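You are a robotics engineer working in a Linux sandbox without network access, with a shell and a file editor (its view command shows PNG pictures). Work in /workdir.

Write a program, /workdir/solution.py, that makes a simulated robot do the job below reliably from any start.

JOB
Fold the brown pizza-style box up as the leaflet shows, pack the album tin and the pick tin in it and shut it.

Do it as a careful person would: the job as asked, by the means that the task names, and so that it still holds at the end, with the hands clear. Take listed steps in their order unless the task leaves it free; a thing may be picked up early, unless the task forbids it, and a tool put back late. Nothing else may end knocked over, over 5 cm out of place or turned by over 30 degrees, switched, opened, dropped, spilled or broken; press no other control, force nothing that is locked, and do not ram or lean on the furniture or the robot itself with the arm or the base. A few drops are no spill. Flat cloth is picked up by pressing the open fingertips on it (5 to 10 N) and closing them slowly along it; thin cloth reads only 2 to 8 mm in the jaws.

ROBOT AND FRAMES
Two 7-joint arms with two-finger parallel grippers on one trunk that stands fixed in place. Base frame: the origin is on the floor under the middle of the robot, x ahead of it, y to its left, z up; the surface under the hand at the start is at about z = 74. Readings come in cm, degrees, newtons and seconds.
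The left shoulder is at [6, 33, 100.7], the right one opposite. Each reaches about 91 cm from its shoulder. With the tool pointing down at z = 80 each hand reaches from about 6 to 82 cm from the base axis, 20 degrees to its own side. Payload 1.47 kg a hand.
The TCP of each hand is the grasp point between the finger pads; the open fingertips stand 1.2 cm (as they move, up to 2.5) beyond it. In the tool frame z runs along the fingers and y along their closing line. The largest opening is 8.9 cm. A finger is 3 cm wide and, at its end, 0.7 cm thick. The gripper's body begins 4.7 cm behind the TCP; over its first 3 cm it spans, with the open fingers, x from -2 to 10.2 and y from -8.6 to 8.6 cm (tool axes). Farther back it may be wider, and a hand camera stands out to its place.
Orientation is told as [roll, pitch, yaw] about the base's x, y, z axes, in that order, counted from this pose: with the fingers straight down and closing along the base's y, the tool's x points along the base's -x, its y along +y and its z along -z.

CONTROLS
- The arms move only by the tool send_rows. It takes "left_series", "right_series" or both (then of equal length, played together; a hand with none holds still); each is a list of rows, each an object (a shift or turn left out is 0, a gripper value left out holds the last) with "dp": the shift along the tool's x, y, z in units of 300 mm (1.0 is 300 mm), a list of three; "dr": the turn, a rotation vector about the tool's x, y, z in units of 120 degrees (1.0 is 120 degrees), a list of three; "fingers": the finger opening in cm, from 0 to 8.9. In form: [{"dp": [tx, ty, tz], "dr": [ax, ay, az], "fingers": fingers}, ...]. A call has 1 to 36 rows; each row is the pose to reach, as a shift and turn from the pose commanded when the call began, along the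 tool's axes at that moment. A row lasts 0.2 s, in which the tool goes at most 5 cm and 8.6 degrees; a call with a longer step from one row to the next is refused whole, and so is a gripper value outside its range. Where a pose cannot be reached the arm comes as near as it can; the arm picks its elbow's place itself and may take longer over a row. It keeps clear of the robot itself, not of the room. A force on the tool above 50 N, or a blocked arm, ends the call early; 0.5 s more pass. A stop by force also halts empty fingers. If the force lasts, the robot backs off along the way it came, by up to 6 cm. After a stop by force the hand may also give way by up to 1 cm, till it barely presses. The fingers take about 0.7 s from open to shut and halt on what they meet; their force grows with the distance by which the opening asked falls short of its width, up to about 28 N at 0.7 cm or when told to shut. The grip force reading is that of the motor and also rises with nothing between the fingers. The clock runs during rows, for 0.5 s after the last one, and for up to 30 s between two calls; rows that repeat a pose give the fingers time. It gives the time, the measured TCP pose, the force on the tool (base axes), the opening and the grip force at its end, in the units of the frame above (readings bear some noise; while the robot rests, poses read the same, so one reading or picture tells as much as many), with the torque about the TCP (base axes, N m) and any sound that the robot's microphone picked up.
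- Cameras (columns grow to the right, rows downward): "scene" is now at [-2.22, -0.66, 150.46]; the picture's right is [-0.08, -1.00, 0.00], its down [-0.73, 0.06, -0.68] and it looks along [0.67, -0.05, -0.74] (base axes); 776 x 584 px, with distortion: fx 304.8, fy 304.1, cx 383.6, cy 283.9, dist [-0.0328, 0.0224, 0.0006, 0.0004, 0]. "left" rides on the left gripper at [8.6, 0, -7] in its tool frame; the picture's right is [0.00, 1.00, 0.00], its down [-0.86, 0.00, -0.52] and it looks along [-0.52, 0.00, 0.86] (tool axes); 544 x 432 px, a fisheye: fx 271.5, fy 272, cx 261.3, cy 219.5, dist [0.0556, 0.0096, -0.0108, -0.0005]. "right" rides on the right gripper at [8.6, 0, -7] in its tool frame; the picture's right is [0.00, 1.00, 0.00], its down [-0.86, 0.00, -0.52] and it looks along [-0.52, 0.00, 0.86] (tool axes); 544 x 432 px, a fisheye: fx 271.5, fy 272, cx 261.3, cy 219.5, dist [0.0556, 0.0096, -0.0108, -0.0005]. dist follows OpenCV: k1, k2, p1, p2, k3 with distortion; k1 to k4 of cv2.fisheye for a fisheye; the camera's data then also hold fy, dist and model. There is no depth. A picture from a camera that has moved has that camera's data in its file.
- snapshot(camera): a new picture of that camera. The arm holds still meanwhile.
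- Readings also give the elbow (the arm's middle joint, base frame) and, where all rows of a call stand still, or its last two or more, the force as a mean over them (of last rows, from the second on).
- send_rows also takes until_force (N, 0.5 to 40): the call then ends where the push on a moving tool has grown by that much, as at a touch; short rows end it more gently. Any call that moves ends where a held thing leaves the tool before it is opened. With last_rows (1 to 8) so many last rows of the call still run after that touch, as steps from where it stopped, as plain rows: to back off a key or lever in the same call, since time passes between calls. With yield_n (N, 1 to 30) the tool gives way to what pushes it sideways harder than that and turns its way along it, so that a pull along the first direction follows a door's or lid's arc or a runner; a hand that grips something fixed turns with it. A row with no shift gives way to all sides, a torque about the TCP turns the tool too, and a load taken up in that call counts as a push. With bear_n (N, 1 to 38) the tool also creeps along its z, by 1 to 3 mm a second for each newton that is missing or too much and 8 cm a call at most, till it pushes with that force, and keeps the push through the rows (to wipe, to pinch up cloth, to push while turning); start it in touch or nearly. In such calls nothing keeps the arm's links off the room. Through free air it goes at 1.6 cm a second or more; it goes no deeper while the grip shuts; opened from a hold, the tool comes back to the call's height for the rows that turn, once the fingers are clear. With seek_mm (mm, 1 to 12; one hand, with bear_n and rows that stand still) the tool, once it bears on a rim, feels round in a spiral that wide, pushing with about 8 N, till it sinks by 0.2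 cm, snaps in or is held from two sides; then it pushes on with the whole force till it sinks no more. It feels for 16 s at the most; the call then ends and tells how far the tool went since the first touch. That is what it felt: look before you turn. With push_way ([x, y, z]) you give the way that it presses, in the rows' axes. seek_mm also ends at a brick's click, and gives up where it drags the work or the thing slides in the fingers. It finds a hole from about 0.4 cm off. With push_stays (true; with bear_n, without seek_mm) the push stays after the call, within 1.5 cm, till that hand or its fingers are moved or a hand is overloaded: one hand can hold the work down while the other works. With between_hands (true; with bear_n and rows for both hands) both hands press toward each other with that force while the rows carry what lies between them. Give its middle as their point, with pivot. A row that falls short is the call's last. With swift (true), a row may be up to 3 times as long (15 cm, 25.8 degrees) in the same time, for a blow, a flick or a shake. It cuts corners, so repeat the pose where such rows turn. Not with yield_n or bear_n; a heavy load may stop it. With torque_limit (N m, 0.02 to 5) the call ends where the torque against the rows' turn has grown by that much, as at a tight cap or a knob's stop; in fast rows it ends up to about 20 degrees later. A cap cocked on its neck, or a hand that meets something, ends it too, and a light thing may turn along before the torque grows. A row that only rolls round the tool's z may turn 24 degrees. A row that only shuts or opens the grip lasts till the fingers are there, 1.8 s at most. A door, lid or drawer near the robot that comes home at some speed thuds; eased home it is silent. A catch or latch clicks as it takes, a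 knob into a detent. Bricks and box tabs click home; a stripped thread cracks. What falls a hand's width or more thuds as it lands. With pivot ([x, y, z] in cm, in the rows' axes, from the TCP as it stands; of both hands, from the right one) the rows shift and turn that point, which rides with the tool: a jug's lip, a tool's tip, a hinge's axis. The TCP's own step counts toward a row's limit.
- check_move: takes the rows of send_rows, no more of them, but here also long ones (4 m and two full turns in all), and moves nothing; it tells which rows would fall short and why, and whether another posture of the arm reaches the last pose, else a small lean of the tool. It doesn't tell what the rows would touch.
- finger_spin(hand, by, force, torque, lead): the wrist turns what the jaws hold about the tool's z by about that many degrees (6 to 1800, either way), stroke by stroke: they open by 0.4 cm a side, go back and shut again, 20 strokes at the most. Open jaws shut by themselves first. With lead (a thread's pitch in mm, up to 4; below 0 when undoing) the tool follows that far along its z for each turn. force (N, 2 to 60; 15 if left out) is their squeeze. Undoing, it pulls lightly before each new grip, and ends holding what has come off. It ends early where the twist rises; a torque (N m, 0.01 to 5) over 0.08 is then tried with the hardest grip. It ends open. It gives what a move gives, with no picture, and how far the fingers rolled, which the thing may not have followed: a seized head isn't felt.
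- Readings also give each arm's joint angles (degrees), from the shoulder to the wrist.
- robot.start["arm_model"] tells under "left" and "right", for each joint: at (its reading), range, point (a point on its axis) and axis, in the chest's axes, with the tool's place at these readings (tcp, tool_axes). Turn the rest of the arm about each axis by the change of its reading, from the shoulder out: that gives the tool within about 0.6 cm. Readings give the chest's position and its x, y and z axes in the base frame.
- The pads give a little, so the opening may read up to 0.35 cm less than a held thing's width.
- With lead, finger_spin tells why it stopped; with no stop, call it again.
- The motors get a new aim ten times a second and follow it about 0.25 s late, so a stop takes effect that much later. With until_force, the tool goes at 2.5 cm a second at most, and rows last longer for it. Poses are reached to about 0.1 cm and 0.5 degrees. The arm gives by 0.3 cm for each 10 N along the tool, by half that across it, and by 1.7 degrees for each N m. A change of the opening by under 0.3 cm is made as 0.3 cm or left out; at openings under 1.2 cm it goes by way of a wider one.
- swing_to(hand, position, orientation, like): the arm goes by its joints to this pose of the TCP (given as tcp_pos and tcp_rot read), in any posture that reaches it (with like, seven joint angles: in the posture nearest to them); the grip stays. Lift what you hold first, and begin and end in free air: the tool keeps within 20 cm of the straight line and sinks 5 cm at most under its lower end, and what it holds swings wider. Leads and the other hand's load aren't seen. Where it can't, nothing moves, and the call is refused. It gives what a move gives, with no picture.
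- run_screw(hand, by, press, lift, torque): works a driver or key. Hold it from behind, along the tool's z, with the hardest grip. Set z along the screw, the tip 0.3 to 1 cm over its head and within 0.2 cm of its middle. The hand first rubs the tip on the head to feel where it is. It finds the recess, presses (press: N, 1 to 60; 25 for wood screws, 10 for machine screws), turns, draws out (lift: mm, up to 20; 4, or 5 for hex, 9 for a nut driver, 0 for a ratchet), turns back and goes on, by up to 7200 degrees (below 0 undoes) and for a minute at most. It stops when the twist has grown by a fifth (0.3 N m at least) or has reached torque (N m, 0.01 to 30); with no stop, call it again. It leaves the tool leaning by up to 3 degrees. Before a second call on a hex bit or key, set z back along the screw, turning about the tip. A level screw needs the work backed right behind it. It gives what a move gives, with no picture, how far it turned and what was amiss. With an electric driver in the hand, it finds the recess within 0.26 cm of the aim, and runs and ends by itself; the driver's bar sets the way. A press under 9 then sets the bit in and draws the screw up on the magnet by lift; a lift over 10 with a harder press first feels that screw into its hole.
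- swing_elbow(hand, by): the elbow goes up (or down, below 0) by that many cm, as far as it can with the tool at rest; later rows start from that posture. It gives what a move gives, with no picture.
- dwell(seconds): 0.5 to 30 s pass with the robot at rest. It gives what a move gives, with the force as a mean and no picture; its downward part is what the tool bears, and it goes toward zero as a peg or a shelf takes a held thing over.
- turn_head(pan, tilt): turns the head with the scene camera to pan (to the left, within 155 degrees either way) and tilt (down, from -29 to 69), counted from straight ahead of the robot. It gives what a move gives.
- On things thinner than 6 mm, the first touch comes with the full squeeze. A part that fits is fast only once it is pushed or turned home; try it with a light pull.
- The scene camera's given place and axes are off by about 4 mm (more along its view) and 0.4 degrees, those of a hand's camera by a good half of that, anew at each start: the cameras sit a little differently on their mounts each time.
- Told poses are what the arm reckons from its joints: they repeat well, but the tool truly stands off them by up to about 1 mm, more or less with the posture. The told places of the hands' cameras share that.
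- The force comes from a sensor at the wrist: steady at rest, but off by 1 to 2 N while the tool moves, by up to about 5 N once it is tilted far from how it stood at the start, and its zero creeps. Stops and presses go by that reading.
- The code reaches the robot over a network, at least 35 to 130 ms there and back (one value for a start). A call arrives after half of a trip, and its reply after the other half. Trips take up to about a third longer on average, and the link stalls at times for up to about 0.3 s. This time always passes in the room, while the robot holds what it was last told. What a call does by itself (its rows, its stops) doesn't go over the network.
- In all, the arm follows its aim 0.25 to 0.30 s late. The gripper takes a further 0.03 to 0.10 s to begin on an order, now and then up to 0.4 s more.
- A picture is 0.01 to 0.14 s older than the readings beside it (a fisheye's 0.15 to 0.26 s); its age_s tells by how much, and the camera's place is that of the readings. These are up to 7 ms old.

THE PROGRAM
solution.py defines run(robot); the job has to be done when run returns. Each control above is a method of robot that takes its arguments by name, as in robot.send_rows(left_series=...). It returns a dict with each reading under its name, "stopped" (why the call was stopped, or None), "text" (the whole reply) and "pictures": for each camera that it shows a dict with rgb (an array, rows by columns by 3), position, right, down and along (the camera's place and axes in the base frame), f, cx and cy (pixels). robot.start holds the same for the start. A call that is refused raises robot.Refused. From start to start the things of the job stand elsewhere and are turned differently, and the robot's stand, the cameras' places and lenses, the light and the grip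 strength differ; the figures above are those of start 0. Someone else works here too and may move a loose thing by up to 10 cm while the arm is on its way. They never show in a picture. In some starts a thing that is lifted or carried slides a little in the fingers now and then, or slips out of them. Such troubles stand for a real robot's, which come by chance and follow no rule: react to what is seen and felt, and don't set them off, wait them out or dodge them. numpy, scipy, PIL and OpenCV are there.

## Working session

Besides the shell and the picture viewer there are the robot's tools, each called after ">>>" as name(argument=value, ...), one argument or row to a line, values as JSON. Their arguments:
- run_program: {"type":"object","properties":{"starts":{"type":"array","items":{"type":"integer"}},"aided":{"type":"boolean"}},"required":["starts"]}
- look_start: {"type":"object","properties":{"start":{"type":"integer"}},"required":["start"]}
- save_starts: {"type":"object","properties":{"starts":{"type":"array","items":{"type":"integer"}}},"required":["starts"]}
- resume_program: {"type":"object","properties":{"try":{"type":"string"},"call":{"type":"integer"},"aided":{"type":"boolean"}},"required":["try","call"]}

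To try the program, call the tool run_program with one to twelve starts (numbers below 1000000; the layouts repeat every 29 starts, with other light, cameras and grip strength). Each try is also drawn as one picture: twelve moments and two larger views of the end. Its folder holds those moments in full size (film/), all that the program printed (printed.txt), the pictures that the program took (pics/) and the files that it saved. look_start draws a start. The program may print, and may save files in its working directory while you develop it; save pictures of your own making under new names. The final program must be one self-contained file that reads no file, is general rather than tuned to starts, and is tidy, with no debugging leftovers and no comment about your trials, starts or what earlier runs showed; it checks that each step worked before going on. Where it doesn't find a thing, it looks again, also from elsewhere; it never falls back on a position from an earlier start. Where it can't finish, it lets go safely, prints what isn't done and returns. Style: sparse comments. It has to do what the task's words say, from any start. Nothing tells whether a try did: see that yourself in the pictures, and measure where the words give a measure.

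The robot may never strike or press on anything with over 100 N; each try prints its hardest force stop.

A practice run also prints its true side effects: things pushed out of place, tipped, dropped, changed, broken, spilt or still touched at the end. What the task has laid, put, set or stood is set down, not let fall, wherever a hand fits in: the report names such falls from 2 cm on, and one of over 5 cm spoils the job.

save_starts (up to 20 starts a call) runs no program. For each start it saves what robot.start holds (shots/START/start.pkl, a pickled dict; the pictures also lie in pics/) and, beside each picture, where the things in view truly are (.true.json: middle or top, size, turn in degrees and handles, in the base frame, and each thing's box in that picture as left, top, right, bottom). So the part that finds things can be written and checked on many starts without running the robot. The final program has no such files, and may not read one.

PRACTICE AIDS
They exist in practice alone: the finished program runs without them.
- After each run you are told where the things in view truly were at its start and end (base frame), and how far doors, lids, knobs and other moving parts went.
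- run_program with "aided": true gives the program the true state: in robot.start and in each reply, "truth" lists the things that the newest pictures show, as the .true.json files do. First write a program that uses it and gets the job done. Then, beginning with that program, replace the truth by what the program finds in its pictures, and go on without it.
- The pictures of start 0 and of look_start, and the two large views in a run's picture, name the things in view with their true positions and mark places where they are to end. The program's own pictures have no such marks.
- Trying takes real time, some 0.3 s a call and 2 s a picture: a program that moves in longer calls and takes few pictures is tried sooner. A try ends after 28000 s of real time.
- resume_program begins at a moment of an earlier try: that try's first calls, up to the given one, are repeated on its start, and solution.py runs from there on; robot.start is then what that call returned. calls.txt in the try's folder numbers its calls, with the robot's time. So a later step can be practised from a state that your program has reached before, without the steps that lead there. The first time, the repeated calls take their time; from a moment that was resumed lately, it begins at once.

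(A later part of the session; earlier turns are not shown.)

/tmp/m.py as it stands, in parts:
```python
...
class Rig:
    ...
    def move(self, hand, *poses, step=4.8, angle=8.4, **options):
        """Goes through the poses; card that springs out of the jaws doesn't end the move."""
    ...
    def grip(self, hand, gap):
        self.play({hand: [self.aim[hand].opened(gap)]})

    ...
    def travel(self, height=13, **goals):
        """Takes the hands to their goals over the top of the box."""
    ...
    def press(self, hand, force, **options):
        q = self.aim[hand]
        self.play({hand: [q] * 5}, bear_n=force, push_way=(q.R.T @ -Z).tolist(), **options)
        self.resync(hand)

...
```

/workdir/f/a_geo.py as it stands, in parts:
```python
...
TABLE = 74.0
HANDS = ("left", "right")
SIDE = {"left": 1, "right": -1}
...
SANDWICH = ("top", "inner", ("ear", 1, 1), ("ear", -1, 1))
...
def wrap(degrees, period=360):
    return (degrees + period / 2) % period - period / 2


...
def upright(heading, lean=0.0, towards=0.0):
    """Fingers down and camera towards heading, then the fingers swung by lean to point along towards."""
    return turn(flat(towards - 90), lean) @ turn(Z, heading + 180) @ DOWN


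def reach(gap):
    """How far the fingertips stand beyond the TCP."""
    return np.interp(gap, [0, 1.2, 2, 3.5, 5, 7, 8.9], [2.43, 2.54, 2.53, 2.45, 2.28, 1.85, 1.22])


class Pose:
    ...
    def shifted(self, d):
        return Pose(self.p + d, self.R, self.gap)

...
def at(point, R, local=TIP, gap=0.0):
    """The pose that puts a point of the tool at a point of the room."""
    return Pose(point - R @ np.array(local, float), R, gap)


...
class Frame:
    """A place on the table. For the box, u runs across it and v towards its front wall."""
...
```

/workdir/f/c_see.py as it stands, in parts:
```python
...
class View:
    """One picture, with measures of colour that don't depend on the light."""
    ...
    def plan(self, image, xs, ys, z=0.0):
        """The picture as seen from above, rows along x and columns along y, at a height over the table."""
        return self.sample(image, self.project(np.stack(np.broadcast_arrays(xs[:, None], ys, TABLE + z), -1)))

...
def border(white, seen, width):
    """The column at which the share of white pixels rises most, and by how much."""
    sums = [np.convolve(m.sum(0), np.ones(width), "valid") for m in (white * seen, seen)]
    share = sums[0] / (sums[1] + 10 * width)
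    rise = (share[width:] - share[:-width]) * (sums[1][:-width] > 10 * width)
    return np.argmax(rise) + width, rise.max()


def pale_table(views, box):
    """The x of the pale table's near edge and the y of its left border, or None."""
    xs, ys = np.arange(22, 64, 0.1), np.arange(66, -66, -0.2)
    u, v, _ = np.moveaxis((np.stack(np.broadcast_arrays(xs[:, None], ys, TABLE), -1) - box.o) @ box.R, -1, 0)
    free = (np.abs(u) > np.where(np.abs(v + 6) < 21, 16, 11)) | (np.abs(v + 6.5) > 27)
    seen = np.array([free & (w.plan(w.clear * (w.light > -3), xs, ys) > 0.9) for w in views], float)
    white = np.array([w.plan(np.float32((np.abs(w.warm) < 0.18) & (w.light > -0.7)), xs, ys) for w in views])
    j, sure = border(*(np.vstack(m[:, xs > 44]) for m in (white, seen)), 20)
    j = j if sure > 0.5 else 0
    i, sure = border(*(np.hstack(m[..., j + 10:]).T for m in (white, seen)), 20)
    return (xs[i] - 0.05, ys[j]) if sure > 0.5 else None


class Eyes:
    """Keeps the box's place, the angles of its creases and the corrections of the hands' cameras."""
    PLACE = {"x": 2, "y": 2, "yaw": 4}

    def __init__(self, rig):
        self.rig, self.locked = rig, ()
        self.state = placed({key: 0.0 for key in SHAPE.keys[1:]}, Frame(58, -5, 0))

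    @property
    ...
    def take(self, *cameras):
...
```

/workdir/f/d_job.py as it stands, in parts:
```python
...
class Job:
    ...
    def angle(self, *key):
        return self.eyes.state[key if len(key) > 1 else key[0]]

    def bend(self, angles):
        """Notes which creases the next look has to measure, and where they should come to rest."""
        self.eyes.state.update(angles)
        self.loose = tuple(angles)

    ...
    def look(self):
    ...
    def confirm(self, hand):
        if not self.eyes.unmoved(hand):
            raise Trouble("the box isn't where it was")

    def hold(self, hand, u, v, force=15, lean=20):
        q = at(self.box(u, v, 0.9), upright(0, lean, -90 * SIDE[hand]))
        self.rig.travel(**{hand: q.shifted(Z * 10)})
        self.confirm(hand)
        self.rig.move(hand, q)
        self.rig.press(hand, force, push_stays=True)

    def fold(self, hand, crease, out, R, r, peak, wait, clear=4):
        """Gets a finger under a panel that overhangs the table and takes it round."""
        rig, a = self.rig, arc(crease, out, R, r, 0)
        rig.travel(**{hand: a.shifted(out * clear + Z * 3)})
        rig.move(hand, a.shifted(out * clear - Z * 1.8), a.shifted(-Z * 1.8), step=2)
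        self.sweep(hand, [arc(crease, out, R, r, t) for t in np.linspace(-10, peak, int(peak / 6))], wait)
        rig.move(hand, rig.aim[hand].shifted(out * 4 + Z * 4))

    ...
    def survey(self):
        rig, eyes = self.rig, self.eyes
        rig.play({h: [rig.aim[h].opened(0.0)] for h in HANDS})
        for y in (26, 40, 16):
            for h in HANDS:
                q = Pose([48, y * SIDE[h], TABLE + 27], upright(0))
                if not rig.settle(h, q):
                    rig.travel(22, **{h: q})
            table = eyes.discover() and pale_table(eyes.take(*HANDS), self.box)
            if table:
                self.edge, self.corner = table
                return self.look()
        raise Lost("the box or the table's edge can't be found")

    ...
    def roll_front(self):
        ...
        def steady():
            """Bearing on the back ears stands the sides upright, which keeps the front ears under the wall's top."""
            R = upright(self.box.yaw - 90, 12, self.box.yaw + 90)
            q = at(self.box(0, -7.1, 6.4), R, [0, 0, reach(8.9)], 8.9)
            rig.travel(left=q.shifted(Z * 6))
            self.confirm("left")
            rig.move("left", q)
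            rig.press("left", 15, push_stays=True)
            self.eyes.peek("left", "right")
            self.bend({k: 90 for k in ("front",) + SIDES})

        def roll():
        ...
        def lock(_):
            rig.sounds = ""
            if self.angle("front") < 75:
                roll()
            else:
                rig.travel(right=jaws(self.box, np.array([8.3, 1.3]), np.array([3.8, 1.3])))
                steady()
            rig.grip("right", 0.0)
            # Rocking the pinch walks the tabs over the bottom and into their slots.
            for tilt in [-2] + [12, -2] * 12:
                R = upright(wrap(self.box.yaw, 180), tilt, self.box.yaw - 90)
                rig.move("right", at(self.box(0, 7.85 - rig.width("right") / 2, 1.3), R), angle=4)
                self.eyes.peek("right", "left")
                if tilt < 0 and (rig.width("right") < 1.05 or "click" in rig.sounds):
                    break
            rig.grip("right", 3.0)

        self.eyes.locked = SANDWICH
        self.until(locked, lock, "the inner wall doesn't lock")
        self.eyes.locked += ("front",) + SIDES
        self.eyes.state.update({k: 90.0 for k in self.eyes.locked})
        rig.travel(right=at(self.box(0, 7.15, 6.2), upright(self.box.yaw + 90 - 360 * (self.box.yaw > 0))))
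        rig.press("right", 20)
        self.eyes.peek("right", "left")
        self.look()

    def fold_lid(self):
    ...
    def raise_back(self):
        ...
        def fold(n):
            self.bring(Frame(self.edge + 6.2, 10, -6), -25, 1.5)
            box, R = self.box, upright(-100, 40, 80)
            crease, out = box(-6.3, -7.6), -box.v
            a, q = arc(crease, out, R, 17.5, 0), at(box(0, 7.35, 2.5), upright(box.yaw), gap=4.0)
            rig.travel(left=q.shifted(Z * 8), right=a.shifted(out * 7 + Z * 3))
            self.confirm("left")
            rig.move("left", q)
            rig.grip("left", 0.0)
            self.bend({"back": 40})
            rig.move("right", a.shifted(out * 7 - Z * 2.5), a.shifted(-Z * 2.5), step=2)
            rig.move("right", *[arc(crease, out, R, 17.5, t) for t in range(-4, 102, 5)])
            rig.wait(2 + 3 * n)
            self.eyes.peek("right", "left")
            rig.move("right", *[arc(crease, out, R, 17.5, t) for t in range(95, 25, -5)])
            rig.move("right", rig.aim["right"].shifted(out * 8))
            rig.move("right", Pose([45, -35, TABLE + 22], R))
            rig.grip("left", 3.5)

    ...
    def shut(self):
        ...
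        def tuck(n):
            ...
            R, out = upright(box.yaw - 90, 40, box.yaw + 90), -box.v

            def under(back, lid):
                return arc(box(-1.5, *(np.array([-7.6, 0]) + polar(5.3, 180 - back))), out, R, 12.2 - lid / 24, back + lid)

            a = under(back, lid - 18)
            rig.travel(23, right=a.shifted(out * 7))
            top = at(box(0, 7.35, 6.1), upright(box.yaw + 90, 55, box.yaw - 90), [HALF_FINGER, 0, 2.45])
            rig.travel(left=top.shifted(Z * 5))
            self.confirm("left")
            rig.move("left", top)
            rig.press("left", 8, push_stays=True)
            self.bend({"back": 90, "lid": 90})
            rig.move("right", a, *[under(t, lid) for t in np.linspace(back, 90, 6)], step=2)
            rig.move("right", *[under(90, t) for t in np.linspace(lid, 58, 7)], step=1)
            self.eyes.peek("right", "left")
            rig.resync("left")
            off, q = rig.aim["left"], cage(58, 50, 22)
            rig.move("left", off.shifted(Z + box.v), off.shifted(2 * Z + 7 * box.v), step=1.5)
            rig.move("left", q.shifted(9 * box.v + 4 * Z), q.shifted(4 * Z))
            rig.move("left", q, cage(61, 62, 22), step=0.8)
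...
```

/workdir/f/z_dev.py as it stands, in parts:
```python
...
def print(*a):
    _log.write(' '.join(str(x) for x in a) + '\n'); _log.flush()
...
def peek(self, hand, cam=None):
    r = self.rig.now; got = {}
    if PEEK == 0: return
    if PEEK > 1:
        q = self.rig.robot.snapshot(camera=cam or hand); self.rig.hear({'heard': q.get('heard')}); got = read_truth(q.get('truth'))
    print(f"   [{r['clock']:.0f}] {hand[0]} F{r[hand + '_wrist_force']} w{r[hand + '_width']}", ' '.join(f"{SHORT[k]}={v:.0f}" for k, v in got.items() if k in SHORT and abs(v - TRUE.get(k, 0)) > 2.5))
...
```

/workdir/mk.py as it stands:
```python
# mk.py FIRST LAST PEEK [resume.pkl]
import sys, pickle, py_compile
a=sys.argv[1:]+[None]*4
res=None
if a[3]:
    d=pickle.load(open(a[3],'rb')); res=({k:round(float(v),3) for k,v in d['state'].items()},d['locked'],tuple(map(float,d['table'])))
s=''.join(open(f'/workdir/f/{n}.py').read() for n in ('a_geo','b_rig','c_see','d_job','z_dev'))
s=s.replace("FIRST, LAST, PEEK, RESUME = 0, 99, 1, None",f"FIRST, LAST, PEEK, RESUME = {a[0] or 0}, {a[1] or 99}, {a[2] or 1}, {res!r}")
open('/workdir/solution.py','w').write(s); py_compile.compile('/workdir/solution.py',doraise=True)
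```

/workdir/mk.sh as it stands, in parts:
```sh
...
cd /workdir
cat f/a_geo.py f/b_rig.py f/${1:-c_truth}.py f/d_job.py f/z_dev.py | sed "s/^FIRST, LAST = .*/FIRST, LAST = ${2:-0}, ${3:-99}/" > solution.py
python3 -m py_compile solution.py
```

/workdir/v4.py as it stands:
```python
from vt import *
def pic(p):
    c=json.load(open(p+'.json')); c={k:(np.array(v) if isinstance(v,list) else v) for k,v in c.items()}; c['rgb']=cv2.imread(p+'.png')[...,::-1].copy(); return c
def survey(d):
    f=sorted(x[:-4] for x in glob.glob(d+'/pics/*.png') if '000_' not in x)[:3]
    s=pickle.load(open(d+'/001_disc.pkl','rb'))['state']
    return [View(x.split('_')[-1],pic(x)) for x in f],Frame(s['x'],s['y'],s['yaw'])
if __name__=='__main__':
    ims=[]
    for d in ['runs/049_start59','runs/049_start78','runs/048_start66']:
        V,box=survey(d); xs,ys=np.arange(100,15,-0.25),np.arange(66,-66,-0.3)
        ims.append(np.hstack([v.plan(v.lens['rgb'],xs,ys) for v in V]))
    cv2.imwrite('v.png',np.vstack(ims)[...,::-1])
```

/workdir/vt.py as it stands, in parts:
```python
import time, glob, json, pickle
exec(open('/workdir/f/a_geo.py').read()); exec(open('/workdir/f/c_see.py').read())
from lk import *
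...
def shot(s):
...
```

View /workdir/v.png

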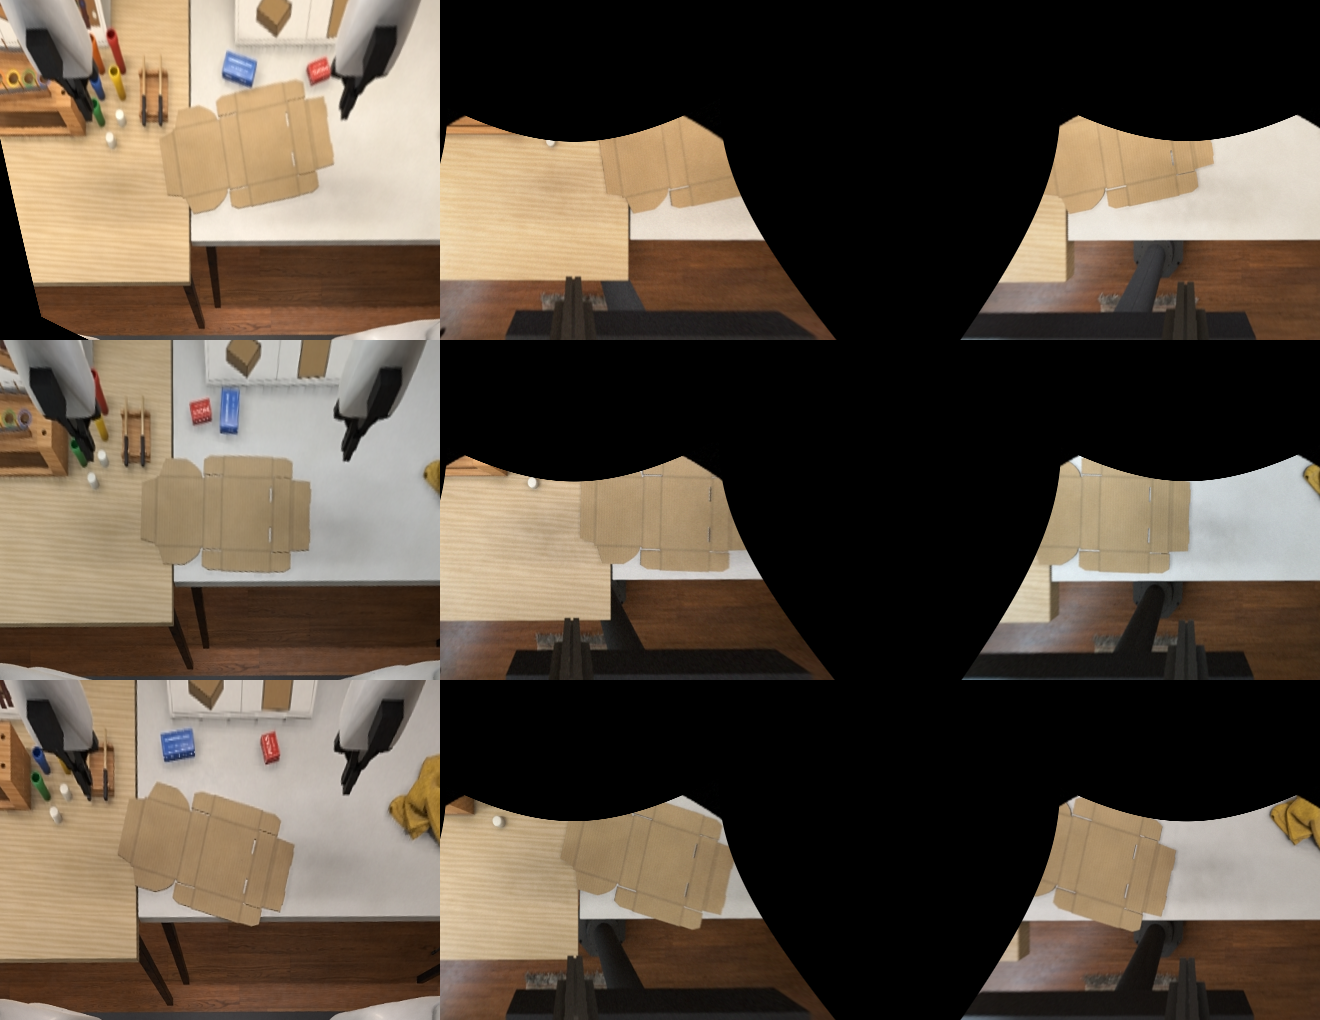

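```bash
cd /workdir && python3 - <<'E'
s=open('f/c_see.py').read()
a=s.index('def pale_table'); b=s.index('class Eyes')
s=s[:a]+'''def pale_table(views, box):
    """The x of the pale table's near edge and the y of its left border, or None."""
    xs, ys = np.arange(22, 92, 0.1), np.arange(66, -66, -0.2)
    u, v, _ = np.moveaxis((np.stack(np.broadcast_arrays(xs[:, None], ys, TABLE), -1) - box.o) @ box.R, -1, 0)
    free = (np.abs(u) > np.where(np.abs(v + 6) < 21, 16, 11)) | (np.abs(v + 6.5) > 27)
    seen = np.array([free & (w.plan(w.clear * (w.light > -3), xs, ys) > 0.9) for w in views], float)
    white = np.array([w.plan(np.float32((np.abs(w.warm) < 0.18) & (w.light > -0.7)), xs, ys) for w in views])
    j, across = border(*(np.vstack(m[:, xs > 44]) for m in (white, seen)), 20)
    near = [w.name in HANDS for w in views]
    i, along = border(*(np.hstack(m[near, :400, j + 10:]).T for m in (white, seen)), 20)
    LOG.append((across, along))
    return (xs[i] - 0.05, ys[j]) if min(across, along) > 0.4 else None


'''+s[b:]
open('f/c_see.py','w').write(s)
E
cat > v5.py <<'E'
import builtins; builtins.LOG=[]
from v4 import *
for s in range(29):
    st,t,T=shot(s); V=[View(n,st['pictures'][n],8.9 if n!='scene' else 0) for n in ('scene','left','right')]
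    t0=time.time(); r=pale_table(V,Frame(t['x'],t['y'],t['yaw'])); print(s,r and np.array(r),np.array(LOG[-1]),end=' | ')
print(time.time()-t0)
for d in sorted(glob.glob('runs/04[5689]*')):
    V,box=survey(d); r=pale_table(V,box); print(d[5:],int(d.split('start')[1])%29,r and np.array(r),np.array(LOG[-1]),[v.name[0] for v in V])
E
python3 v5.py
```

```text
0 [39.75 18.6 ] [0.83 0.9 ] | 1 [39.75  9.4 ] [0.62 0.93] | 2 [39.65  8.8 ] [0.71 0.91] | 3 [39.45 18.6 ] [0.92 0.96] | 4 [39.95 18.8 ] [0.87 0.91] | 5 [39.65 23.8 ] [0.41 0.69] | 6 [39.65 29.  ] [0.91 0.91] | 7 [39.55 13.8 ] [0.92 0.94] | 8 [39.55 23.8 ] [0.71 0.91] | 9 [39.85 18.8 ] [0.89 0.9 ] | 10 [39.75 28.8 ] [0.95 0.93] | 11 [39.65 18.8 ] [0.69 0.92] | 12 [39.65 18.8 ] [0.65 0.95] | 13 [39.45 14.2 ] [0.8  0.95] | 14 [39.35 19.2 ] [0.8  0.94] | 15 [39.95 28.8 ] [0.83 0.87] | 16 [39.65 29.  ] [0.9  0.88] | 17 [39.35 29.  ] [0.91 0.86] | 18 [39.55  9.  ] [0.92 0.93] | 19 [39.55 18.8 ] [0.87 0.91] | 20 [39.85 13.8 ] [0.57 0.94] | 21 [39.65 18.8 ] [0.94 0.93] | 22 [39.35 13.8 ] [0.84 0.82] | 23 [39.95 28.8 ] [0.66 0.9 ] | 24 [39.85 19.  ] [0.78 0.89] | 25 [34.95 44.  ] [0.77 0.91] | 26 [39.55 18.8 ] [0.81 0.94] | 27 [39.15 14.  ] [0.61 0.87] | 28 [39.65  9.2 ] [0.74 0.92] | 0.25117015838623047
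045_start0 0 [40.25 18.6 ] [0.89 0.93] ['l', 'r', 's']
046_start30 1 [39.85  9.  ] [0.91 0.87] ['l', 'r', 's']
046_start31 2 [40.15  9.2 ] [0.96 0.88] ['l', 'r', 's']
046_start47 18 [40.15  9.2 ] [0.9  0.89] ['l', 'r', 's']
046_start54 25 [35.25 44.  ] [0.85 0.88] ['l', 'r', 's']
048_start59 1 [40.05  8.8 ] [0.92 0.93] ['s', 'l', 'r']
048_start60 2 [40.15  8.6 ] [0.94 0.9 ] ['s', 'l', 'r']
048_start63 5 [40.05 24.2 ] [0.83 0.9 ] ['s', 'l', 'r']
048_start66 8 [40.15 24.8 ] [0.92 0.89] ['s', 'l', 'r']
048_start67 9 [40.25 18.8 ] [0.95 0.95] ['s', 'l', 'r']
048_start70 12 [40.05 18.4 ] [0.92 0.93] ['s', 'l', 'r']
048_start78 20 [40.05 14.2 ] [0.93 0.86] ['s', 'l', 'r']
048_start83 25 [35.25 45.  ] [0.77 0.92] ['s', 'l', 'r']
049_start59 1 [40.05  8.8 ] [0.92 0.94] ['s', 'l', 'r']
049_start60 2 [40.15  8.6 ] [0.94 0.89] ['s', 'l', 'r']
049_start63 5 [40.05 24.2 ] [0.83 0.9 ] ['s', 'l', 'r']
049_start67 9 [40.25 18.8 ] [0.95 0.95] ['s', 'l', 'r']
049_start78 20 [40.05 14.2 ] [0.93 0.86] ['s', 'l', 'r']
049_start83 25 [35.25 45.  ] [0.77 0.92] ['s', 'l', 'r']
```

```bash
cd /workdir && python3 - <<'E'
import re
def sub(f,a,b):
    s=open(f).read(); assert s.count(a)==1,(s.count(a),a); open(f,'w').write(s.replace(a,b))
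sub('f/c_see.py','    LOG.append((across, along))\n','')
J='f/d_job.py'
sub(J,'pale_table(eyes.take(*HANDS), self.box)','pale_table(eyes.take("scene", *HANDS), self.box)')
sub(J,'a.shifted(-Z * 1.8), step=2)\n        self.sweep','a.shifted(-Z * 1.8), step=2, until_force=12)\n        self.sweep')
sub(J,'a.shifted(-Z * 2.5), step=2)','a.shifted(-Z * 2.5), step=2, until_force=12)')
sub(J,'''            rig.sounds = ""
            if self.angle("front") < 75:
                roll()
''','''            if self.angle("front") < 75:
                rig.sounds = ""
                roll()
''')
sub(J,'''            rig.grip("right", 3.0)

        self.eyes.locked = SANDWICH
''','''            rig.grip("right", 3.0)
            self.look()
            if self.angle("front") > 75:
                self.bend({"front": 90})
                self.touch("right", at(self.box(0, 7.15, 6.2), upright(wrap(self.box.yaw + 90))), 20)
                self.eyes.peek("right", "left")

        self.eyes.locked = SANDWICH
''')
sub(J,'''        rig.travel(right=at(self.box(0, 7.15, 6.2), upright(self.box.yaw + 90 - 360 * (self.box.yaw > 0))))
        rig.press("right", 20)
        self.eyes.peek("right", "left")
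        self.look()
''','')
sub(J,'''    def hold(self, hand, u, v, force=15, lean=20):
        q = at(self.box(u, v, 0.9), upright(0, lean, -90 * SIDE[hand]))
        self.rig.travel(**{hand: q.shifted(Z * 10)})
        self.confirm(hand)
        self.rig.move(hand, q)
        self.rig.press(hand, force, push_stays=True)
''','''    def touch(self, hand, q, force, above=7):
        """Comes down on the box and keeps bearing on it."""
        self.rig.travel(**{hand: q.shifted(Z * above)})
        self.confirm(hand)
        self.rig.move(hand, q)
        self.rig.press(hand, force, push_stays=True)

    def hold(self, hand, u, v, force=15, lean=20):
        self.touch(hand, at(self.box(u, v, 0.9), upright(0, lean, -90 * SIDE[hand])), force, 10)
''')
sub(J,'''            q = at(self.box(0, -7.1, 6.4), R, [0, 0, reach(8.9)], 8.9)
            rig.travel(left=q.shifted(Z * 6))
            self.confirm("left")
            rig.move("left", q)
            rig.press("left", 15, push_stays=True)
''','''            self.touch("left", at(self.box(0, -7.1, 6.4), R, [0, 0, reach(8.9)], 8.9), 15)
''')
sub(J,'''            rig.travel(left=top.shifted(Z * 5))
            self.confirm("left")
            rig.move("left", top)
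            rig.press("left", 8, push_stays=True)
''','''            self.touch("left", top, 8, 5)
''')
E
python3 smoke.py; python3 mk.py 0 99 1
```

```text
ok 274 calls 493 s
ok 289 calls 516 s
```

>>> run_program(
  starts=[88,96,107,70,66,72],
  aided=true,
)

```text
start 88: the program ran to its end; ended at 534 s after 299 calls; force stops 0; side effects: none; picture: runs/050_start88/film.png
truly, at the start (base frame, cm): brown pizza-style box middle [64.0, -14.0, 74.1], turned 10.0 degrees; album tin middle [81.9, -5.7, 74.9], turned -106.0 degrees; brown pizza-style box inside top [64.0, -13.8, 74.3], turned 10.0 degrees; pick tin middle [81.4, -29.2, 74.8], turned 108.0 degrees; brown pizza-style box left lid wing middle [49.8, 4.3, 74.1], turned to 0.0 degrees (shut 90.0, open 0.0); brown pizza-style box lid flap middle [58.8, 15.0, 74.1], turned to -0.0 degrees (shut 90.0, open 0.0); brown pizza-style box left front ear middle [54.2, -26.2, 74.1], turned to -0.0 degrees (shut 90.0, open 0.0); brown pizza-style box lid middle [60.4, 5.8, 74.1], turned to 0.0 degrees (shut 90.0, open 0.0); brown pizza-style box left back ear middle [50.6, -6.0, 74.1], turned to 0.0 degrees (shut 90.0, open 0.0); brown pizza-style box left side middle [52.4, -16.1, 74.1], turned to -0.0 degrees (shut 90.0, open 0.0); brown pizza-style box back wall middle [62.2, -3.8, 74.1], turned to 0.0 degrees (shut 90.0, open 0.0); brown pizza-style box wall top middle [66.3, -27.1, 74.1], turned to 0.0 degrees (shut 90.0, open 0.0); brown pizza-style box inner wall middle [66.8, -30.0, 74.1], turned to 0.0 degrees (shut 90.0, open 0.0); brown pizza-style box right lid wing middle [70.9, 8.0, 74.1], turned to 0.0 degrees (shut 90.0, open 0.0); brown pizza-style box front wall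 middle [65.8, -24.2, 74.1], turned to -0.0 degrees (shut 90.0, open 0.0); mallet head middle [64.3, 32.5, 75.1], turned 90.0 degrees
truly, at the end (base frame, cm): brown pizza-style box middle [46.4, -15.4, 74.2], turned -3.0 degrees; album tin middle [81.9, -5.7, 74.9], turned -106.0 degrees; brown pizza-style box inside top [46.4, -15.2, 74.3], turned -3.0 degrees; pick tin middle [81.4, -29.2, 74.8], turned 108.0 degrees; brown pizza-style box wall top middle [46.0, -22.7, 79.6], turned to 72.2 degrees (shut 90.0, open 0.0); brown pizza-style box inner wall middle [46.0, -22.3, 77.0], turned to 106.6 degrees (shut 90.0, open 0.0); brown pizza-style box front wall middle [46.0, -23.0, 76.8], turned to 89.7 degrees (shut 90.0, open 0.0); brown pizza-style box right front ear middle [52.1, -23.0, 76.7], turned to 89.6 degrees (shut 90.0, open 0.0); brown pizza-style box lid middle [47.6, 4.7, 74.2], turned to 0.1 degrees (shut 90.0, open 0.0); brown pizza-style box lid flap middle [48.1, 14.1, 74.2], turned to -0.4 degrees (shut 90.0, open 0.0); brown pizza-style box right side middle [55.5, -15.9, 76.8], turned to 91.6 degrees (shut 90.0, open 0.0); brown pizza-style box left lid wing middle [36.9, 5.7, 74.2], turned to 0.6 degrees (shut 90.0, open 0.0); brown pizza-style box left side middle [37.4, -14.8, 76.8], turned to 91.6 degrees (shut 90.0, open 0.0); brown pizza-style box left back ear middle [40.7, -7.9, 76.7], turned to 93.9 degrees (shut 90.0, open 0.0); brown pizza-style box back wall middle [47.0, -5.0, 74.2], turned to -0.0 degrees (shut 90.0, open 0.0); brown pizza-style box right lid wing middle [58.3, 4.5, 74.2], turned to 0.3 degrees (shut 90.0, open 0.0)
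truly, parts that move: brown pizza-style box left lid wing turns from 90 (shut) to 0 (open) degrees: 0 at the start, 0 to 0.7 on the way, 0.6 at the end; brown pizza-style box lid flap turns from 90 (shut) to 0 (open) degrees: -0 at the start, -0.9 to 0.3 on the way, -0.4 at the end; brown pizza-style box left front ear turns from 90 (shut) to 0 (open) degrees: -0 at the start, -1.8 to 147.8 on the way, 89.6 at the end; brown pizza-style box lid turns from 90 (shut) to 0 (open) degrees: 0 at the start, -0.1 to 0.2 on the way, 0.1 at the end; brown pizza-style box left back ear turns from 90 (shut) to 0 (open) degrees: 0 at the start, -1.8 to 161.6 on the way, 93.9 at the end; brown pizza-style box left side turns from 90 (shut) to 0 (open) degrees: -0 at the start, -0 to 135.3 on the way, 91.6 at the end; brown pizza-style box back wall turns from 90 (shut) to 0 (open) degrees: 0 at the start, -0.2 to 3.2 on the way, -0 at the end; brown pizza-style box wall top turns from 90 (shut) to 0 (open) degrees: 0 at the start, 0 to 112 on the way, 72.2 at the end

start 96: the program ran to its end; ended at 756 s after 446 calls; force stops 0; side effects: none; picture: runs/050_start96/film.png
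truly, at the start (base frame, cm): brown pizza-style box middle [61.8, -2.5, 74.1], turned -179.0 degrees; album tin middle [82.2, 7.0, 74.9], turned -105.0 degrees; brown pizza-style box inside top [61.8, -2.6, 74.3], turned -179.0 degrees; pick tin middle [81.8, -6.2, 74.8], turned -146.0 degrees; brown pizza-style box right back ear middle [50.1, -12.8, 74.1], turned to 0.0 degrees (shut 90.0, open 0.0); brown pizza-style box right lid wing middle [51.3, -23.0, 74.1], turned to 0.0 degrees (shut 90.0, open 0.0); brown pizza-style box right side middle [50.0, -2.6, 74.1], turned to 0.0 degrees (shut 90.0, open 0.0); brown pizza-style box back wall middle [61.9, -12.8, 74.1], turned to -0.0 degrees (shut 90.0, open 0.0); brown pizza-style box lid middle [62.0, -22.6, 74.1], turned to 0.0 degrees (shut 90.0, open 0.0); brown pizza-style box right front ear middle [49.9, 7.7, 74.1], turned to -0.0 degrees (shut 90.0, open 0.0); brown pizza-style box lid flap middle [62.1, -31.9, 74.1], turned to 0.0 degrees (shut 90.0, open 0.0); brown pizza-style box front wall middle [61.7, 7.9, 74.1], turned to -0.0 degrees (shut 90.0, open 0.0); brown pizza-style box inner wall middle [61.7, 13.8, 74.1], turned to -0.0 degrees (shut 90.0, open 0.0); brown pizza-style box wall top middle [61.7, 10.8, 74.1], turned to -0.0 degrees (shut 90.0, open 0.0); brown pizza-style box left lid wing middle [72.7, -22.8, 74.1], turned to 0.0 degrees (shut 90.0, open 0.0); brown pizza-style box left back ear middle [73.7, -12.6, 74.1], turned to 0.0 degrees (shut 90.0, open 0.0)
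truly, at the end (base frame, cm): brown pizza-style box middle [50.7, 0.3, 74.1], turned 180.0 degrees; brown pizza-style box wall top middle [50.7, 7.6, 79.5], turned to 88.6 degrees (shut 90.0, open 0.0); brown pizza-style box lid flap middle [50.7, 6.8, 77.6], turned to 88.6 degrees (shut 90.0, open 0.0); brown pizza-style box front wall middle [50.7, 7.9, 76.8], turned to 89.5 degrees (shut 90.0, open 0.0); brown pizza-style box inner wall middle [50.7, 7.2, 76.9], turned to 90.6 degrees (shut 90.0, open 0.0); brown pizza-style box lid middle [50.7, -0.5, 79.6], turned to 90.9 degrees (shut 90.0, open 0.0); brown pizza-style box left front ear middle [57.0, 7.6, 76.8], turned to 89.6 degrees (shut 90.0, open 0.0); brown pizza-style box right lid wing middle [42.2, -0.1, 77.6], turned to 93.3 degrees (shut 90.0, open 0.0); brown pizza-style box left lid wing middle [59.4, -0.1, 77.6], turned to 92.1 degrees (shut 90.0, open 0.0); brown pizza-style box back wall middle [50.7, -7.5, 76.8], turned to 87.5 degrees (shut 90.0, open 0.0); brown pizza-style box right side middle [41.6, 0.3, 76.8], turned to 90.8 degrees (shut 90.0, open 0.0); brown pizza-style box left side middle [59.9, 0.2, 76.8], turned to 89.7 degrees (shut 90.0, open 0.0); brown pizza-style box left back ear middle [57.0, -7.1, 76.8], turned to 89.5 degrees (shut 90.0, open 0.0); mallet stick middle [75.8, 27.6, 75.9], turned -90.0 degrees; mallet stick middle [75.8, 32.5, 75.9], turned -90.0 degrees; stick rest middle [75.8, 30.0, 75.0], turned -90.0 degrees
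truly, parts that move: brown pizza-style box right back ear turns from 90 (shut) to 0 (open) degrees: 0 at the start, -2.4 to 157.7 on the way, 89.5 at the end; brown pizza-style box right lid wing turns from 90 (shut) to 0 (open) degrees: 0 at the start, 0 to 159.9 on the way, 93.3 at the end; brown pizza-style box right side turns from 90 (shut) to 0 (open) degrees: 0 at the start, 0 to 135.6 on the way, 90.8 at the end; brown pizza-style box back wall turns from 90 (shut) to 0 (open) degrees: -0 at the start, -0.2 to 90.5 on the way, 87.5 at the end; brown pizza-style box lid turns from 90 (shut) to 0 (open) degrees: 0 at the start, -0.2 to 90.9 on the way, 90.9 at the end; brown pizza-style box right front ear turns from 90 (shut) to 0 (open) degrees: -0 at the start, -2.4 to 143.1 on the way, 89.6 at the end; brown pizza-style box lid flap turns from 90 (shut) to 0 (open) degrees: 0 at the start, 0 to 110.5 on the way, 88.6 at the end; brown pizza-style box front wall turns from 90 (shut) to 0 (open) degrees: -0 at the start, -0 to 90.5 on the way, 89.5 at the end

start 107: the program ran to its end; ended at 804 s after 462 calls; force stops 0; side effects: none; picture: runs/050_start107/film.png
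truly, at the start (base frame, cm): brown pizza-style box middle [56.7, -8.1, 74.1], turned -2.0 degrees; album tin middle [81.5, -3.0, 74.9], turned -3.0 degrees; brown pizza-style box inside top [56.7, -7.9, 74.3], turned -2.0 degrees; pick tin middle [81.7, 5.6, 74.8], turned 101.0 degrees; brown pizza-style box inner wall middle [56.2, -24.3, 74.1], turned to 0.0 degrees (shut 90.0, open 0.0); brown pizza-style box wall top middle [56.3, -21.4, 74.1], turned to 0.0 degrees (shut 90.0, open 0.0); brown pizza-style box left front ear middle [44.6, -18.0, 74.1], turned to -0.0 degrees (shut 90.0, open 0.0); brown pizza-style box front wall middle [56.4, -18.4, 74.1], turned to -0.0 degrees (shut 90.0, open 0.0); brown pizza-style box left lid wing middle [46.7, 12.7, 74.1], turned to 0.0 degrees (shut 90.0, open 0.0); brown pizza-style box left back ear middle [45.2, 2.5, 74.1], turned to 0.0 degrees (shut 90.0, open 0.0); brown pizza-style box lid middle [57.4, 12.0, 74.1], turned to 0.0 degrees (shut 90.0, open 0.0); brown pizza-style box left side middle [44.9, -7.7, 74.1], turned to -0.0 degrees (shut 90.0, open 0.0); brown pizza-style box right front ear middle [68.2, -18.7, 74.1], turned to -0.0 degrees (shut 90.0, open 0.0); brown pizza-style box lid flap middle [57.7, 21.4, 74.1], turned to -0.0 degrees (shut 90.0, open 0.0); brown pizza-style box back wall middle [57.0, 2.2, 74.1], turned to 0.0 degrees (shut 90.0, open 0.0); brown pizza-style box right side middle [68.5, -8.5, 74.1], turned to -0.0 degrees (shut 90.0, open 0.0)
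truly, at the end (base frame, cm): brown pizza-style box middle [50.1, 0.4, 74.1], turned -180.0 degrees; brown pizza-style box wall top middle [50.1, 7.8, 79.5], turned to 89.7 degrees (shut 90.0, open 0.0); brown pizza-style box lid flap middle [50.1, 7.0, 77.1], turned to 86.8 degrees (shut 90.0, open 0.0); brown pizza-style box front wall middle [50.1, 8.1, 76.8], turned to 89.5 degrees (shut 90.0, open 0.0); brown pizza-style box inner wall middle [50.1, 7.4, 76.8], turned to 89.6 degrees (shut 90.0, open 0.0); brown pizza-style box lid middle [50.1, -0.3, 79.4], turned to 93.0 degrees (shut 90.0, open 0.0); brown pizza-style box left front ear middle [56.4, 7.8, 76.8], turned to 89.6 degrees (shut 90.0, open 0.0); brown pizza-style box right lid wing middle [41.6, 0.0, 77.3], turned to 93.2 degrees (shut 90.0, open 0.0); brown pizza-style box left lid wing middle [58.7, 0.1, 77.3], turned to 93.6 degrees (shut 90.0, open 0.0); brown pizza-style box back wall middle [50.2, -7.3, 76.8], turned to 87.7 degrees (shut 90.0, open 0.0); brown pizza-style box right side middle [41.0, 0.4, 76.8], turned to 90.9 degrees (shut 90.0, open 0.0); brown pizza-style box left side middle [59.3, 0.5, 76.8], turned to 89.4 degrees (shut 90.0, open 0.0); brown pizza-style box left back ear middle [56.4, -6.9, 76.8], turned to 89.5 degrees (shut 90.0, open 0.0); mallet stick middle [75.8, 22.6, 75.9], turned -90.0 degrees; mallet stick middle [75.8, 27.5, 75.9], turned -90.0 degrees; mallet head middle [64.3, 37.5, 75.1], turned 90.0 degrees
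truly, parts that move: brown pizza-style box inner wall turns from 90 (shut) to 0 (open) degrees: 0 at the start, 0 to 110.4 on the way, 89.6 at the end; brown pizza-style box wall top turns from 90 (shut) to 0 (open) degrees: 0 at the start, 0 to 111.6 on the way, 89.7 at the end; brown pizza-style box left front ear turns from 90 (shut) to 0 (open) degrees: -0 at the start, -3.7 to 149.8 on the way, 89.6 at the end; brown pizza-style box front wall turns from 90 (shut) to 0 (open) degrees: -0 at the start, -0 to 90.5 on the way, 89.5 at the end; brown pizza-style box left lid wing turns from 90 (shut) to 0 (open) degrees: 0 at the start, 0 to 160.7 on the way, 93.6 at the end; brown pizza-style box left back ear turns from 90 (shut) to 0 (open) degrees: 0 at the start, -3.7 to 162.4 on the way, 89.5 at the end; brown pizza-style box lid turns from 90 (shut) to 0 (open) degrees: 0 at the start, -0.2 to 93 on the way, 93 at the end; brown pizza-style box left side turns from 90 (shut) to 0 (open) degrees: -0 at the start, -0 to 136.4 on the way, 89.4 at the end

start 70: the program ran to its end; ended at 748 s after 422 calls; force stops 0; side effects: none; picture: runs/050_start70/film.png
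truly, at the start (base frame, cm): brown pizza-style box middle [61.2, 1.5, 74.1], turned -178.0 degrees; album tin middle [82.2, 2.8, 74.9], turned 105.0 degrees; brown pizza-style box inside top [61.2, 1.3, 74.3], turned -178.0 degrees; pick tin middle [82.9, -19.0, 74.8], turned 115.0 degrees; brown pizza-style box lid flap middle [62.0, -28.0, 74.1], turned to 0.0 degrees (shut 90.0, open 0.0); brown pizza-style box lid middle [61.8, -18.7, 74.1], turned to 0.0 degrees (shut 90.0, open 0.0); brown pizza-style box right lid wing middle [51.0, -19.3, 74.1], turned to 0.0 degrees (shut 90.0, open 0.0); brown pizza-style box left lid wing middle [72.5, -18.7, 74.1], turned to 0.0 degrees (shut 90.0, open 0.0); brown pizza-style box back wall middle [61.5, -8.9, 74.1], turned to -0.0 degrees (shut 90.0, open 0.0); brown pizza-style box right back ear middle [49.7, -9.1, 74.1], turned to 0.0 degrees (shut 90.0, open 0.0); brown pizza-style box right front ear middle [49.1, 11.4, 74.1], turned to -0.0 degrees (shut 90.0, open 0.0); brown pizza-style box left back ear middle [73.3, -8.5, 74.1], turned to 0.0 degrees (shut 90.0, open 0.0); brown pizza-style box right side middle [49.4, 1.1, 74.1], turned to 0.0 degrees (shut 90.0, open 0.0); brown pizza-style box inner wall middle [60.7, 17.7, 74.1], turned to 0.0 degrees (shut 90.0, open 0.0); brown pizza-style box wall top middle [60.8, 14.8, 74.1], turned to -0.0 degrees (shut 90.0, open 0.0); brown pizza-style box front wall middle [60.9, 11.8, 74.1], turned to -0.0 degrees (shut 90.0, open 0.0)
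truly, at the end (base frame, cm): brown pizza-style box middle [50.7, 0.2, 74.1], turned -180.0 degrees; brown pizza-style box wall top middle [50.7, 7.6, 79.5], turned to 89.4 degrees (shut 90.0, open 0.0); brown pizza-style box lid flap middle [50.7, 6.8, 77.6], turned to 88.5 degrees (shut 90.0, open 0.0); brown pizza-style box front wall middle [50.7, 7.9, 76.8], turned to 89.5 degrees (shut 90.0, open 0.0); brown pizza-style box inner wall middle [50.7, 7.2, 76.8], turned to 89.8 degrees (shut 90.0, open 0.0); brown pizza-style box lid middle [50.7, -0.5, 79.6], turned to 91.0 degrees (shut 90.0, open 0.0); brown pizza-style box left front ear middle [56.9, 7.6, 76.8], turned to 89.6 degrees (shut 90.0, open 0.0); brown pizza-style box right lid wing middle [42.2, -0.1, 77.6], turned to 94.3 degrees (shut 90.0, open 0.0); brown pizza-style box left lid wing middle [59.3, -0.1, 77.6], turned to 92.2 degrees (shut 90.0, open 0.0); brown pizza-style box back wall middle [50.7, -7.5, 76.8], turned to 87.5 degrees (shut 90.0, open 0.0); brown pizza-style box right side middle [41.6, 0.2, 76.8], turned to 90.9 degrees (shut 90.0, open 0.0); brown pizza-style box left side middle [59.9, 0.3, 76.8], turned to 89.9 degrees (shut 90.0, open 0.0); brown pizza-style box left back ear middle [56.9, -7.1, 76.8], turned to 89.5 degrees (shut 90.0, open 0.0); mallet stick middle [75.8, 27.6, 75.9], turned -90.0 degrees; mallet stick middle [75.8, 32.5, 75.9], turned -90.0 degrees; stick rest middle [75.8, 30.0, 75.0], turned -90.0 degrees
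truly, parts that move: brown pizza-style box lid flap turns from 90 (shut) to 0 (open) degrees: 0 at the start, 0 to 108.3 on the way, 88.5 at the end; brown pizza-style box lid turns from 90 (shut) to 0 (open) degrees: 0 at the start, -0.2 to 91 on the way, 91 at the end; brown pizza-style box right lid wing turns from 90 (shut) to 0 (open) degrees: 0 at the start, 0 to 161.9 on the way, 94.3 at the end; brown pizza-style box left lid wing turns from 90 (shut) to 0 (open) degrees: 0 at the start, 0 to 158.3 on the way, 92.2 at the end; brown pizza-style box back wall turns from 90 (shut) to 0 (open) degrees: -0 at the start, -0.2 to 90.5 on the way, 87.5 at the end; brown pizza-style box right back ear turns from 90 (shut) to 0 (open) degrees: 0 at the start, -3.6 to 159.5 on the way, 89.5 at the end; brown pizza-style box right front ear turns from 90 (shut) to 0 (open) degrees: -0 at the start, -3.6 to 141.4 on the way, 89.6 at the end; brown pizza-style box left back ear turns from 90 (shut) to 0 (open) degrees: 0 at the start, -2.3 to 164.8 on the way, 89.5 at the end

start 66: the program ran to its end; ended at 805 s after 464 calls; force stops 0; side effects: none; picture: runs/050_start66/film.png
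truly, at the start (base frame, cm): brown pizza-style box middle [54.1, -2.6, 74.1], turned -15.0 degrees; album tin middle [81.5, 11.6, 74.9], turned -82.0 degrees; brown pizza-style box inside top [54.2, -2.4, 74.3], turned -15.0 degrees; pick tin middle [80.9, -15.5, 74.8], turned 15.0 degrees; brown pizza-style box left back ear middle [45.3, 10.4, 74.1], turned to 0.0 degrees (shut 90.0, open 0.0); brown pizza-style box left lid wing middle [49.0, 19.9, 74.1], turned to 0.0 degrees (shut 90.0, open 0.0); brown pizza-style box left side middle [42.7, 0.4, 74.1], turned to -0.0 degrees (shut 90.0, open 0.0); brown pizza-style box back wall middle [56.8, 7.4, 74.1], turned to 0.0 degrees (shut 90.0, open 0.0); brown pizza-style box lid middle [59.3, 16.9, 74.1], turned to 0.0 degrees (shut 90.0, open 0.0); brown pizza-style box inner wall middle [50.0, -18.3, 74.1], turned to 0.0 degrees (shut 90.0, open 0.0); brown pizza-style box lid flap middle [61.7, 25.9, 74.1], turned to -0.0 degrees (shut 90.0, open 0.0); brown pizza-style box wall top middle [50.7, -15.4, 74.1], turned to -0.0 degrees (shut 90.0, open 0.0); brown pizza-style box front wall middle [51.5, -12.6, 74.1], turned to -0.0 degrees (shut 90.0, open 0.0); brown pizza-style box left front ear middle [40.1, -9.5, 74.1], turned to -0.0 degrees (shut 90.0, open 0.0); brown pizza-style box right lid wing middle [69.7, 14.5, 74.1], turned to 0.0 degrees (shut 90.0, open 0.0); brown pizza-style box right back ear middle [68.2, 4.3, 74.1], turned to 0.0 degrees (shut 90.0, open 0.0)
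truly, at the end (base frame, cm): brown pizza-style box middle [50.7, 0.5, 74.1], turned 180.0 degrees; brown pizza-style box wall top middle [50.7, 7.9, 79.5], turned to 89.5 degrees (shut 90.0, open 0.0); brown pizza-style box lid flap middle [50.7, 7.0, 77.1], turned to 86.9 degrees (shut 90.0, open 0.0); brown pizza-style box front wall middle [50.7, 8.2, 76.8], turned to 89.5 degrees (shut 90.0, open 0.0); brown pizza-style box inner wall middle [50.7, 7.5, 76.8], turned to 89.7 degrees (shut 90.0, open 0.0); brown pizza-style box lid middle [50.7, -0.2, 79.4], turned to 92.8 degrees (shut 90.0, open 0.0); brown pizza-style box left front ear middle [57.0, 7.8, 76.8], turned to 89.6 degrees (shut 90.0, open 0.0); brown pizza-style box right lid wing middle [42.1, 0.2, 77.4], turned to 93.5 degrees (shut 90.0, open 0.0); brown pizza-style box left lid wing middle [59.3, 0.1, 77.4], turned to 93.8 degrees (shut 90.0, open 0.0); brown pizza-style box back wall middle [50.7, -7.3, 76.8], turned to 87.7 degrees (shut 90.0, open 0.0); brown pizza-style box right side middle [41.6, 0.6, 76.8], turned to 91.0 degrees (shut 90.0, open 0.0); brown pizza-style box left side middle [59.9, 0.5, 76.8], turned to 90.0 degrees (shut 90.0, open 0.0); brown pizza-style box left back ear middle [56.9, -6.9, 76.8], turned to 89.5 degrees (shut 90.0, open 0.0); mallet stick middle [75.8, 32.6, 75.9], turned -90.0 degrees; mallet stick middle [75.8, 37.5, 75.9], turned -90.0 degrees; stick rest middle [75.8, 35.0, 75.0], turned -90.0 degrees
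truly, parts that move: brown pizza-style box left back ear turns from 90 (shut) to 0 (open) degrees: 0 at the start, -3.3 to 163.7 on the way, 89.5 at the end; brown pizza-style box left lid wing turns from 90 (shut) to 0 (open) degrees: 0 at the start, 0 to 161.1 on the way, 93.8 at the end; brown pizza-style box left side turns from 90 (shut) to 0 (open) degrees: -0 at the start, -0 to 136.2 on the way, 90 at the end; brown pizza-style box back wall turns from 90 (shut) to 0 (open) degrees: 0 at the start, -0.4 to 90.5 on the way, 87.7 at the end; brown pizza-style box lid turns from 90 (shut) to 0 (open) degrees: 0 at the start, -0.1 to 92.8 on the way, 92.8 at the end; brown pizza-style box inner wall turns from 90 (shut) to 0 (open) degrees: 0 at the start, 0 to 110.3 on the way, 89.7 at the end; brown pizza-style box lid flap turns from 90 (shut) to 0 (open) degrees: -0 at the start, -0 to 106 on the way, 86.9 at the end; brown pizza-style box wall top turns from 90 (shut) to 0 (open) degrees: -0 at the start, -0 to 113 on the way, 89.5 at the end

start 72: the program ran to its end; ended at 752 s after 437 calls; force stops 0; side effects: none; picture: runs/050_start72/film.png
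truly, at the start (base frame, cm): brown pizza-style box middle [60.4, -6.2, 74.1], turned 10.0 degrees; album tin middle [80.7, 13.2, 74.9], turned 0.0 degrees; brown pizza-style box inside top [60.3, -6.0, 74.3], turned 10.0 degrees; pick tin middle [82.7, -7.7, 74.8], turned -82.0 degrees; brown pizza-style box left front ear middle [50.5, -18.3, 74.1], turned to -0.0 degrees (shut 90.0, open 0.0); brown pizza-style box left side middle [48.7, -8.2, 74.1], turned to 0.0 degrees (shut 90.0, open 0.0); brown pizza-style box left lid wing middle [46.3, 12.2, 74.1], turned to 0.0 degrees (shut 90.0, open 0.0); brown pizza-style box front wall middle [62.1, -16.4, 74.1], turned to -0.0 degrees (shut 90.0, open 0.0); brown pizza-style box wall top middle [62.6, -19.3, 74.1], turned to 0.0 degrees (shut 90.0, open 0.0); brown pizza-style box left back ear middle [47.0, 1.9, 74.1], turned to 0.0 degrees (shut 90.0, open 0.0); brown pizza-style box inner wall middle [63.1, -22.2, 74.1], turned to 0.0 degrees (shut 90.0, open 0.0); brown pizza-style box lid flap middle [55.4, 22.9, 74.1], turned to -0.0 degrees (shut 90.0, open 0.0); brown pizza-style box lid middle [57.0, 13.6, 74.1], turned to 0.0 degrees (shut 90.0, open 0.0); brown pizza-style box back wall middle [58.6, 4.0, 74.1], turned to 0.0 degrees (shut 90.0, open 0.0); brown pizza-style box right lid wing middle [67.5, 15.8, 74.1], turned to 0.0 degrees (shut 90.0, open 0.0); brown pizza-style box right front ear middle [73.7, -14.3, 74.1], turned to -0.0 degrees (shut 90.0, open 0.0)
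truly, at the end (base frame, cm): brown pizza-style box middle [50.8, 0.2, 74.1], turned -180.0 degrees; brown pizza-style box wall top middle [50.8, 7.5, 79.5], turned to 90.2 degrees (shut 90.0, open 0.0); brown pizza-style box lid flap middle [50.8, 6.7, 77.6], turned to 88.5 degrees (shut 90.0, open 0.0); brown pizza-style box front wall middle [50.8, 7.9, 76.8], turned to 89.5 degrees (shut 90.0, open 0.0); brown pizza-style box inner wall middle [50.8, 7.1, 76.8], turned to 89.1 degrees (shut 90.0, open 0.0); brown pizza-style box lid middle [50.8, -0.6, 79.6], turned to 91.0 degrees (shut 90.0, open 0.0); brown pizza-style box left front ear middle [57.0, 7.5, 76.8], turned to 89.6 degrees (shut 90.0, open 0.0); brown pizza-style box right lid wing middle [42.2, -0.2, 77.6], turned to 93.5 degrees (shut 90.0, open 0.0); brown pizza-style box left lid wing middle [59.4, -0.2, 77.6], turned to 92.5 degrees (shut 90.0, open 0.0); brown pizza-style box back wall middle [50.8, -7.6, 76.8], turned to 87.5 degrees (shut 90.0, open 0.0); brown pizza-style box right side middle [41.7, 0.2, 76.8], turned to 90.9 degrees (shut 90.0, open 0.0); brown pizza-style box left side middle [59.9, 0.2, 76.8], turned to 90.6 degrees (shut 90.0, open 0.0); brown pizza-style box left back ear middle [57.0, -7.2, 76.8], turned to 89.7 degrees (shut 90.0, open 0.0); mallet stick middle [75.8, 27.6, 75.9], turned -90.0 degrees; mallet stick middle [75.8, 32.5, 75.9], turned -90.0 degrees; stick rest middle [75.8, 30.0, 75.0], turned -90.0 degrees
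truly, parts that move: brown pizza-style box left front ear turns from 90 (shut) to 0 (open) degrees: -0 at the start, -4.1 to 148.6 on the way, 89.6 at the end; brown pizza-style box left side turns from 90 (shut) to 0 (open) degrees: 0 at the start, 0 to 136.6 on the way, 90.6 at the end; brown pizza-style box left lid wing turns from 90 (shut) to 0 (open) degrees: 0 at the start, 0 to 158.6 on the way, 92.5 at the end; brown pizza-style box front wall turns from 90 (shut) to 0 (open) degrees: -0 at the start, -0 to 90.5 on the way, 89.5 at the end; brown pizza-style box wall top turns from 90 (shut) to 0 (open) degrees: 0 at the start, 0 to 110.8 on the way, 90.2 at the end; brown pizza-style box left back ear turns from 90 (shut) to 0 (open) degrees: 0 at the start, -4.1 to 165.3 on the way, 89.7 at the end; brown pizza-style box inner wall turns from 90 (shut) to 0 (open) degrees: 0 at the start, 0 to 109.1 on the way, 89.1 at the end; brown pizza-style box lid flap turns from 90 (shut) to 0 (open) degrees: -0 at the start, -0 to 114.2 on the way, 88.5 at the end
```

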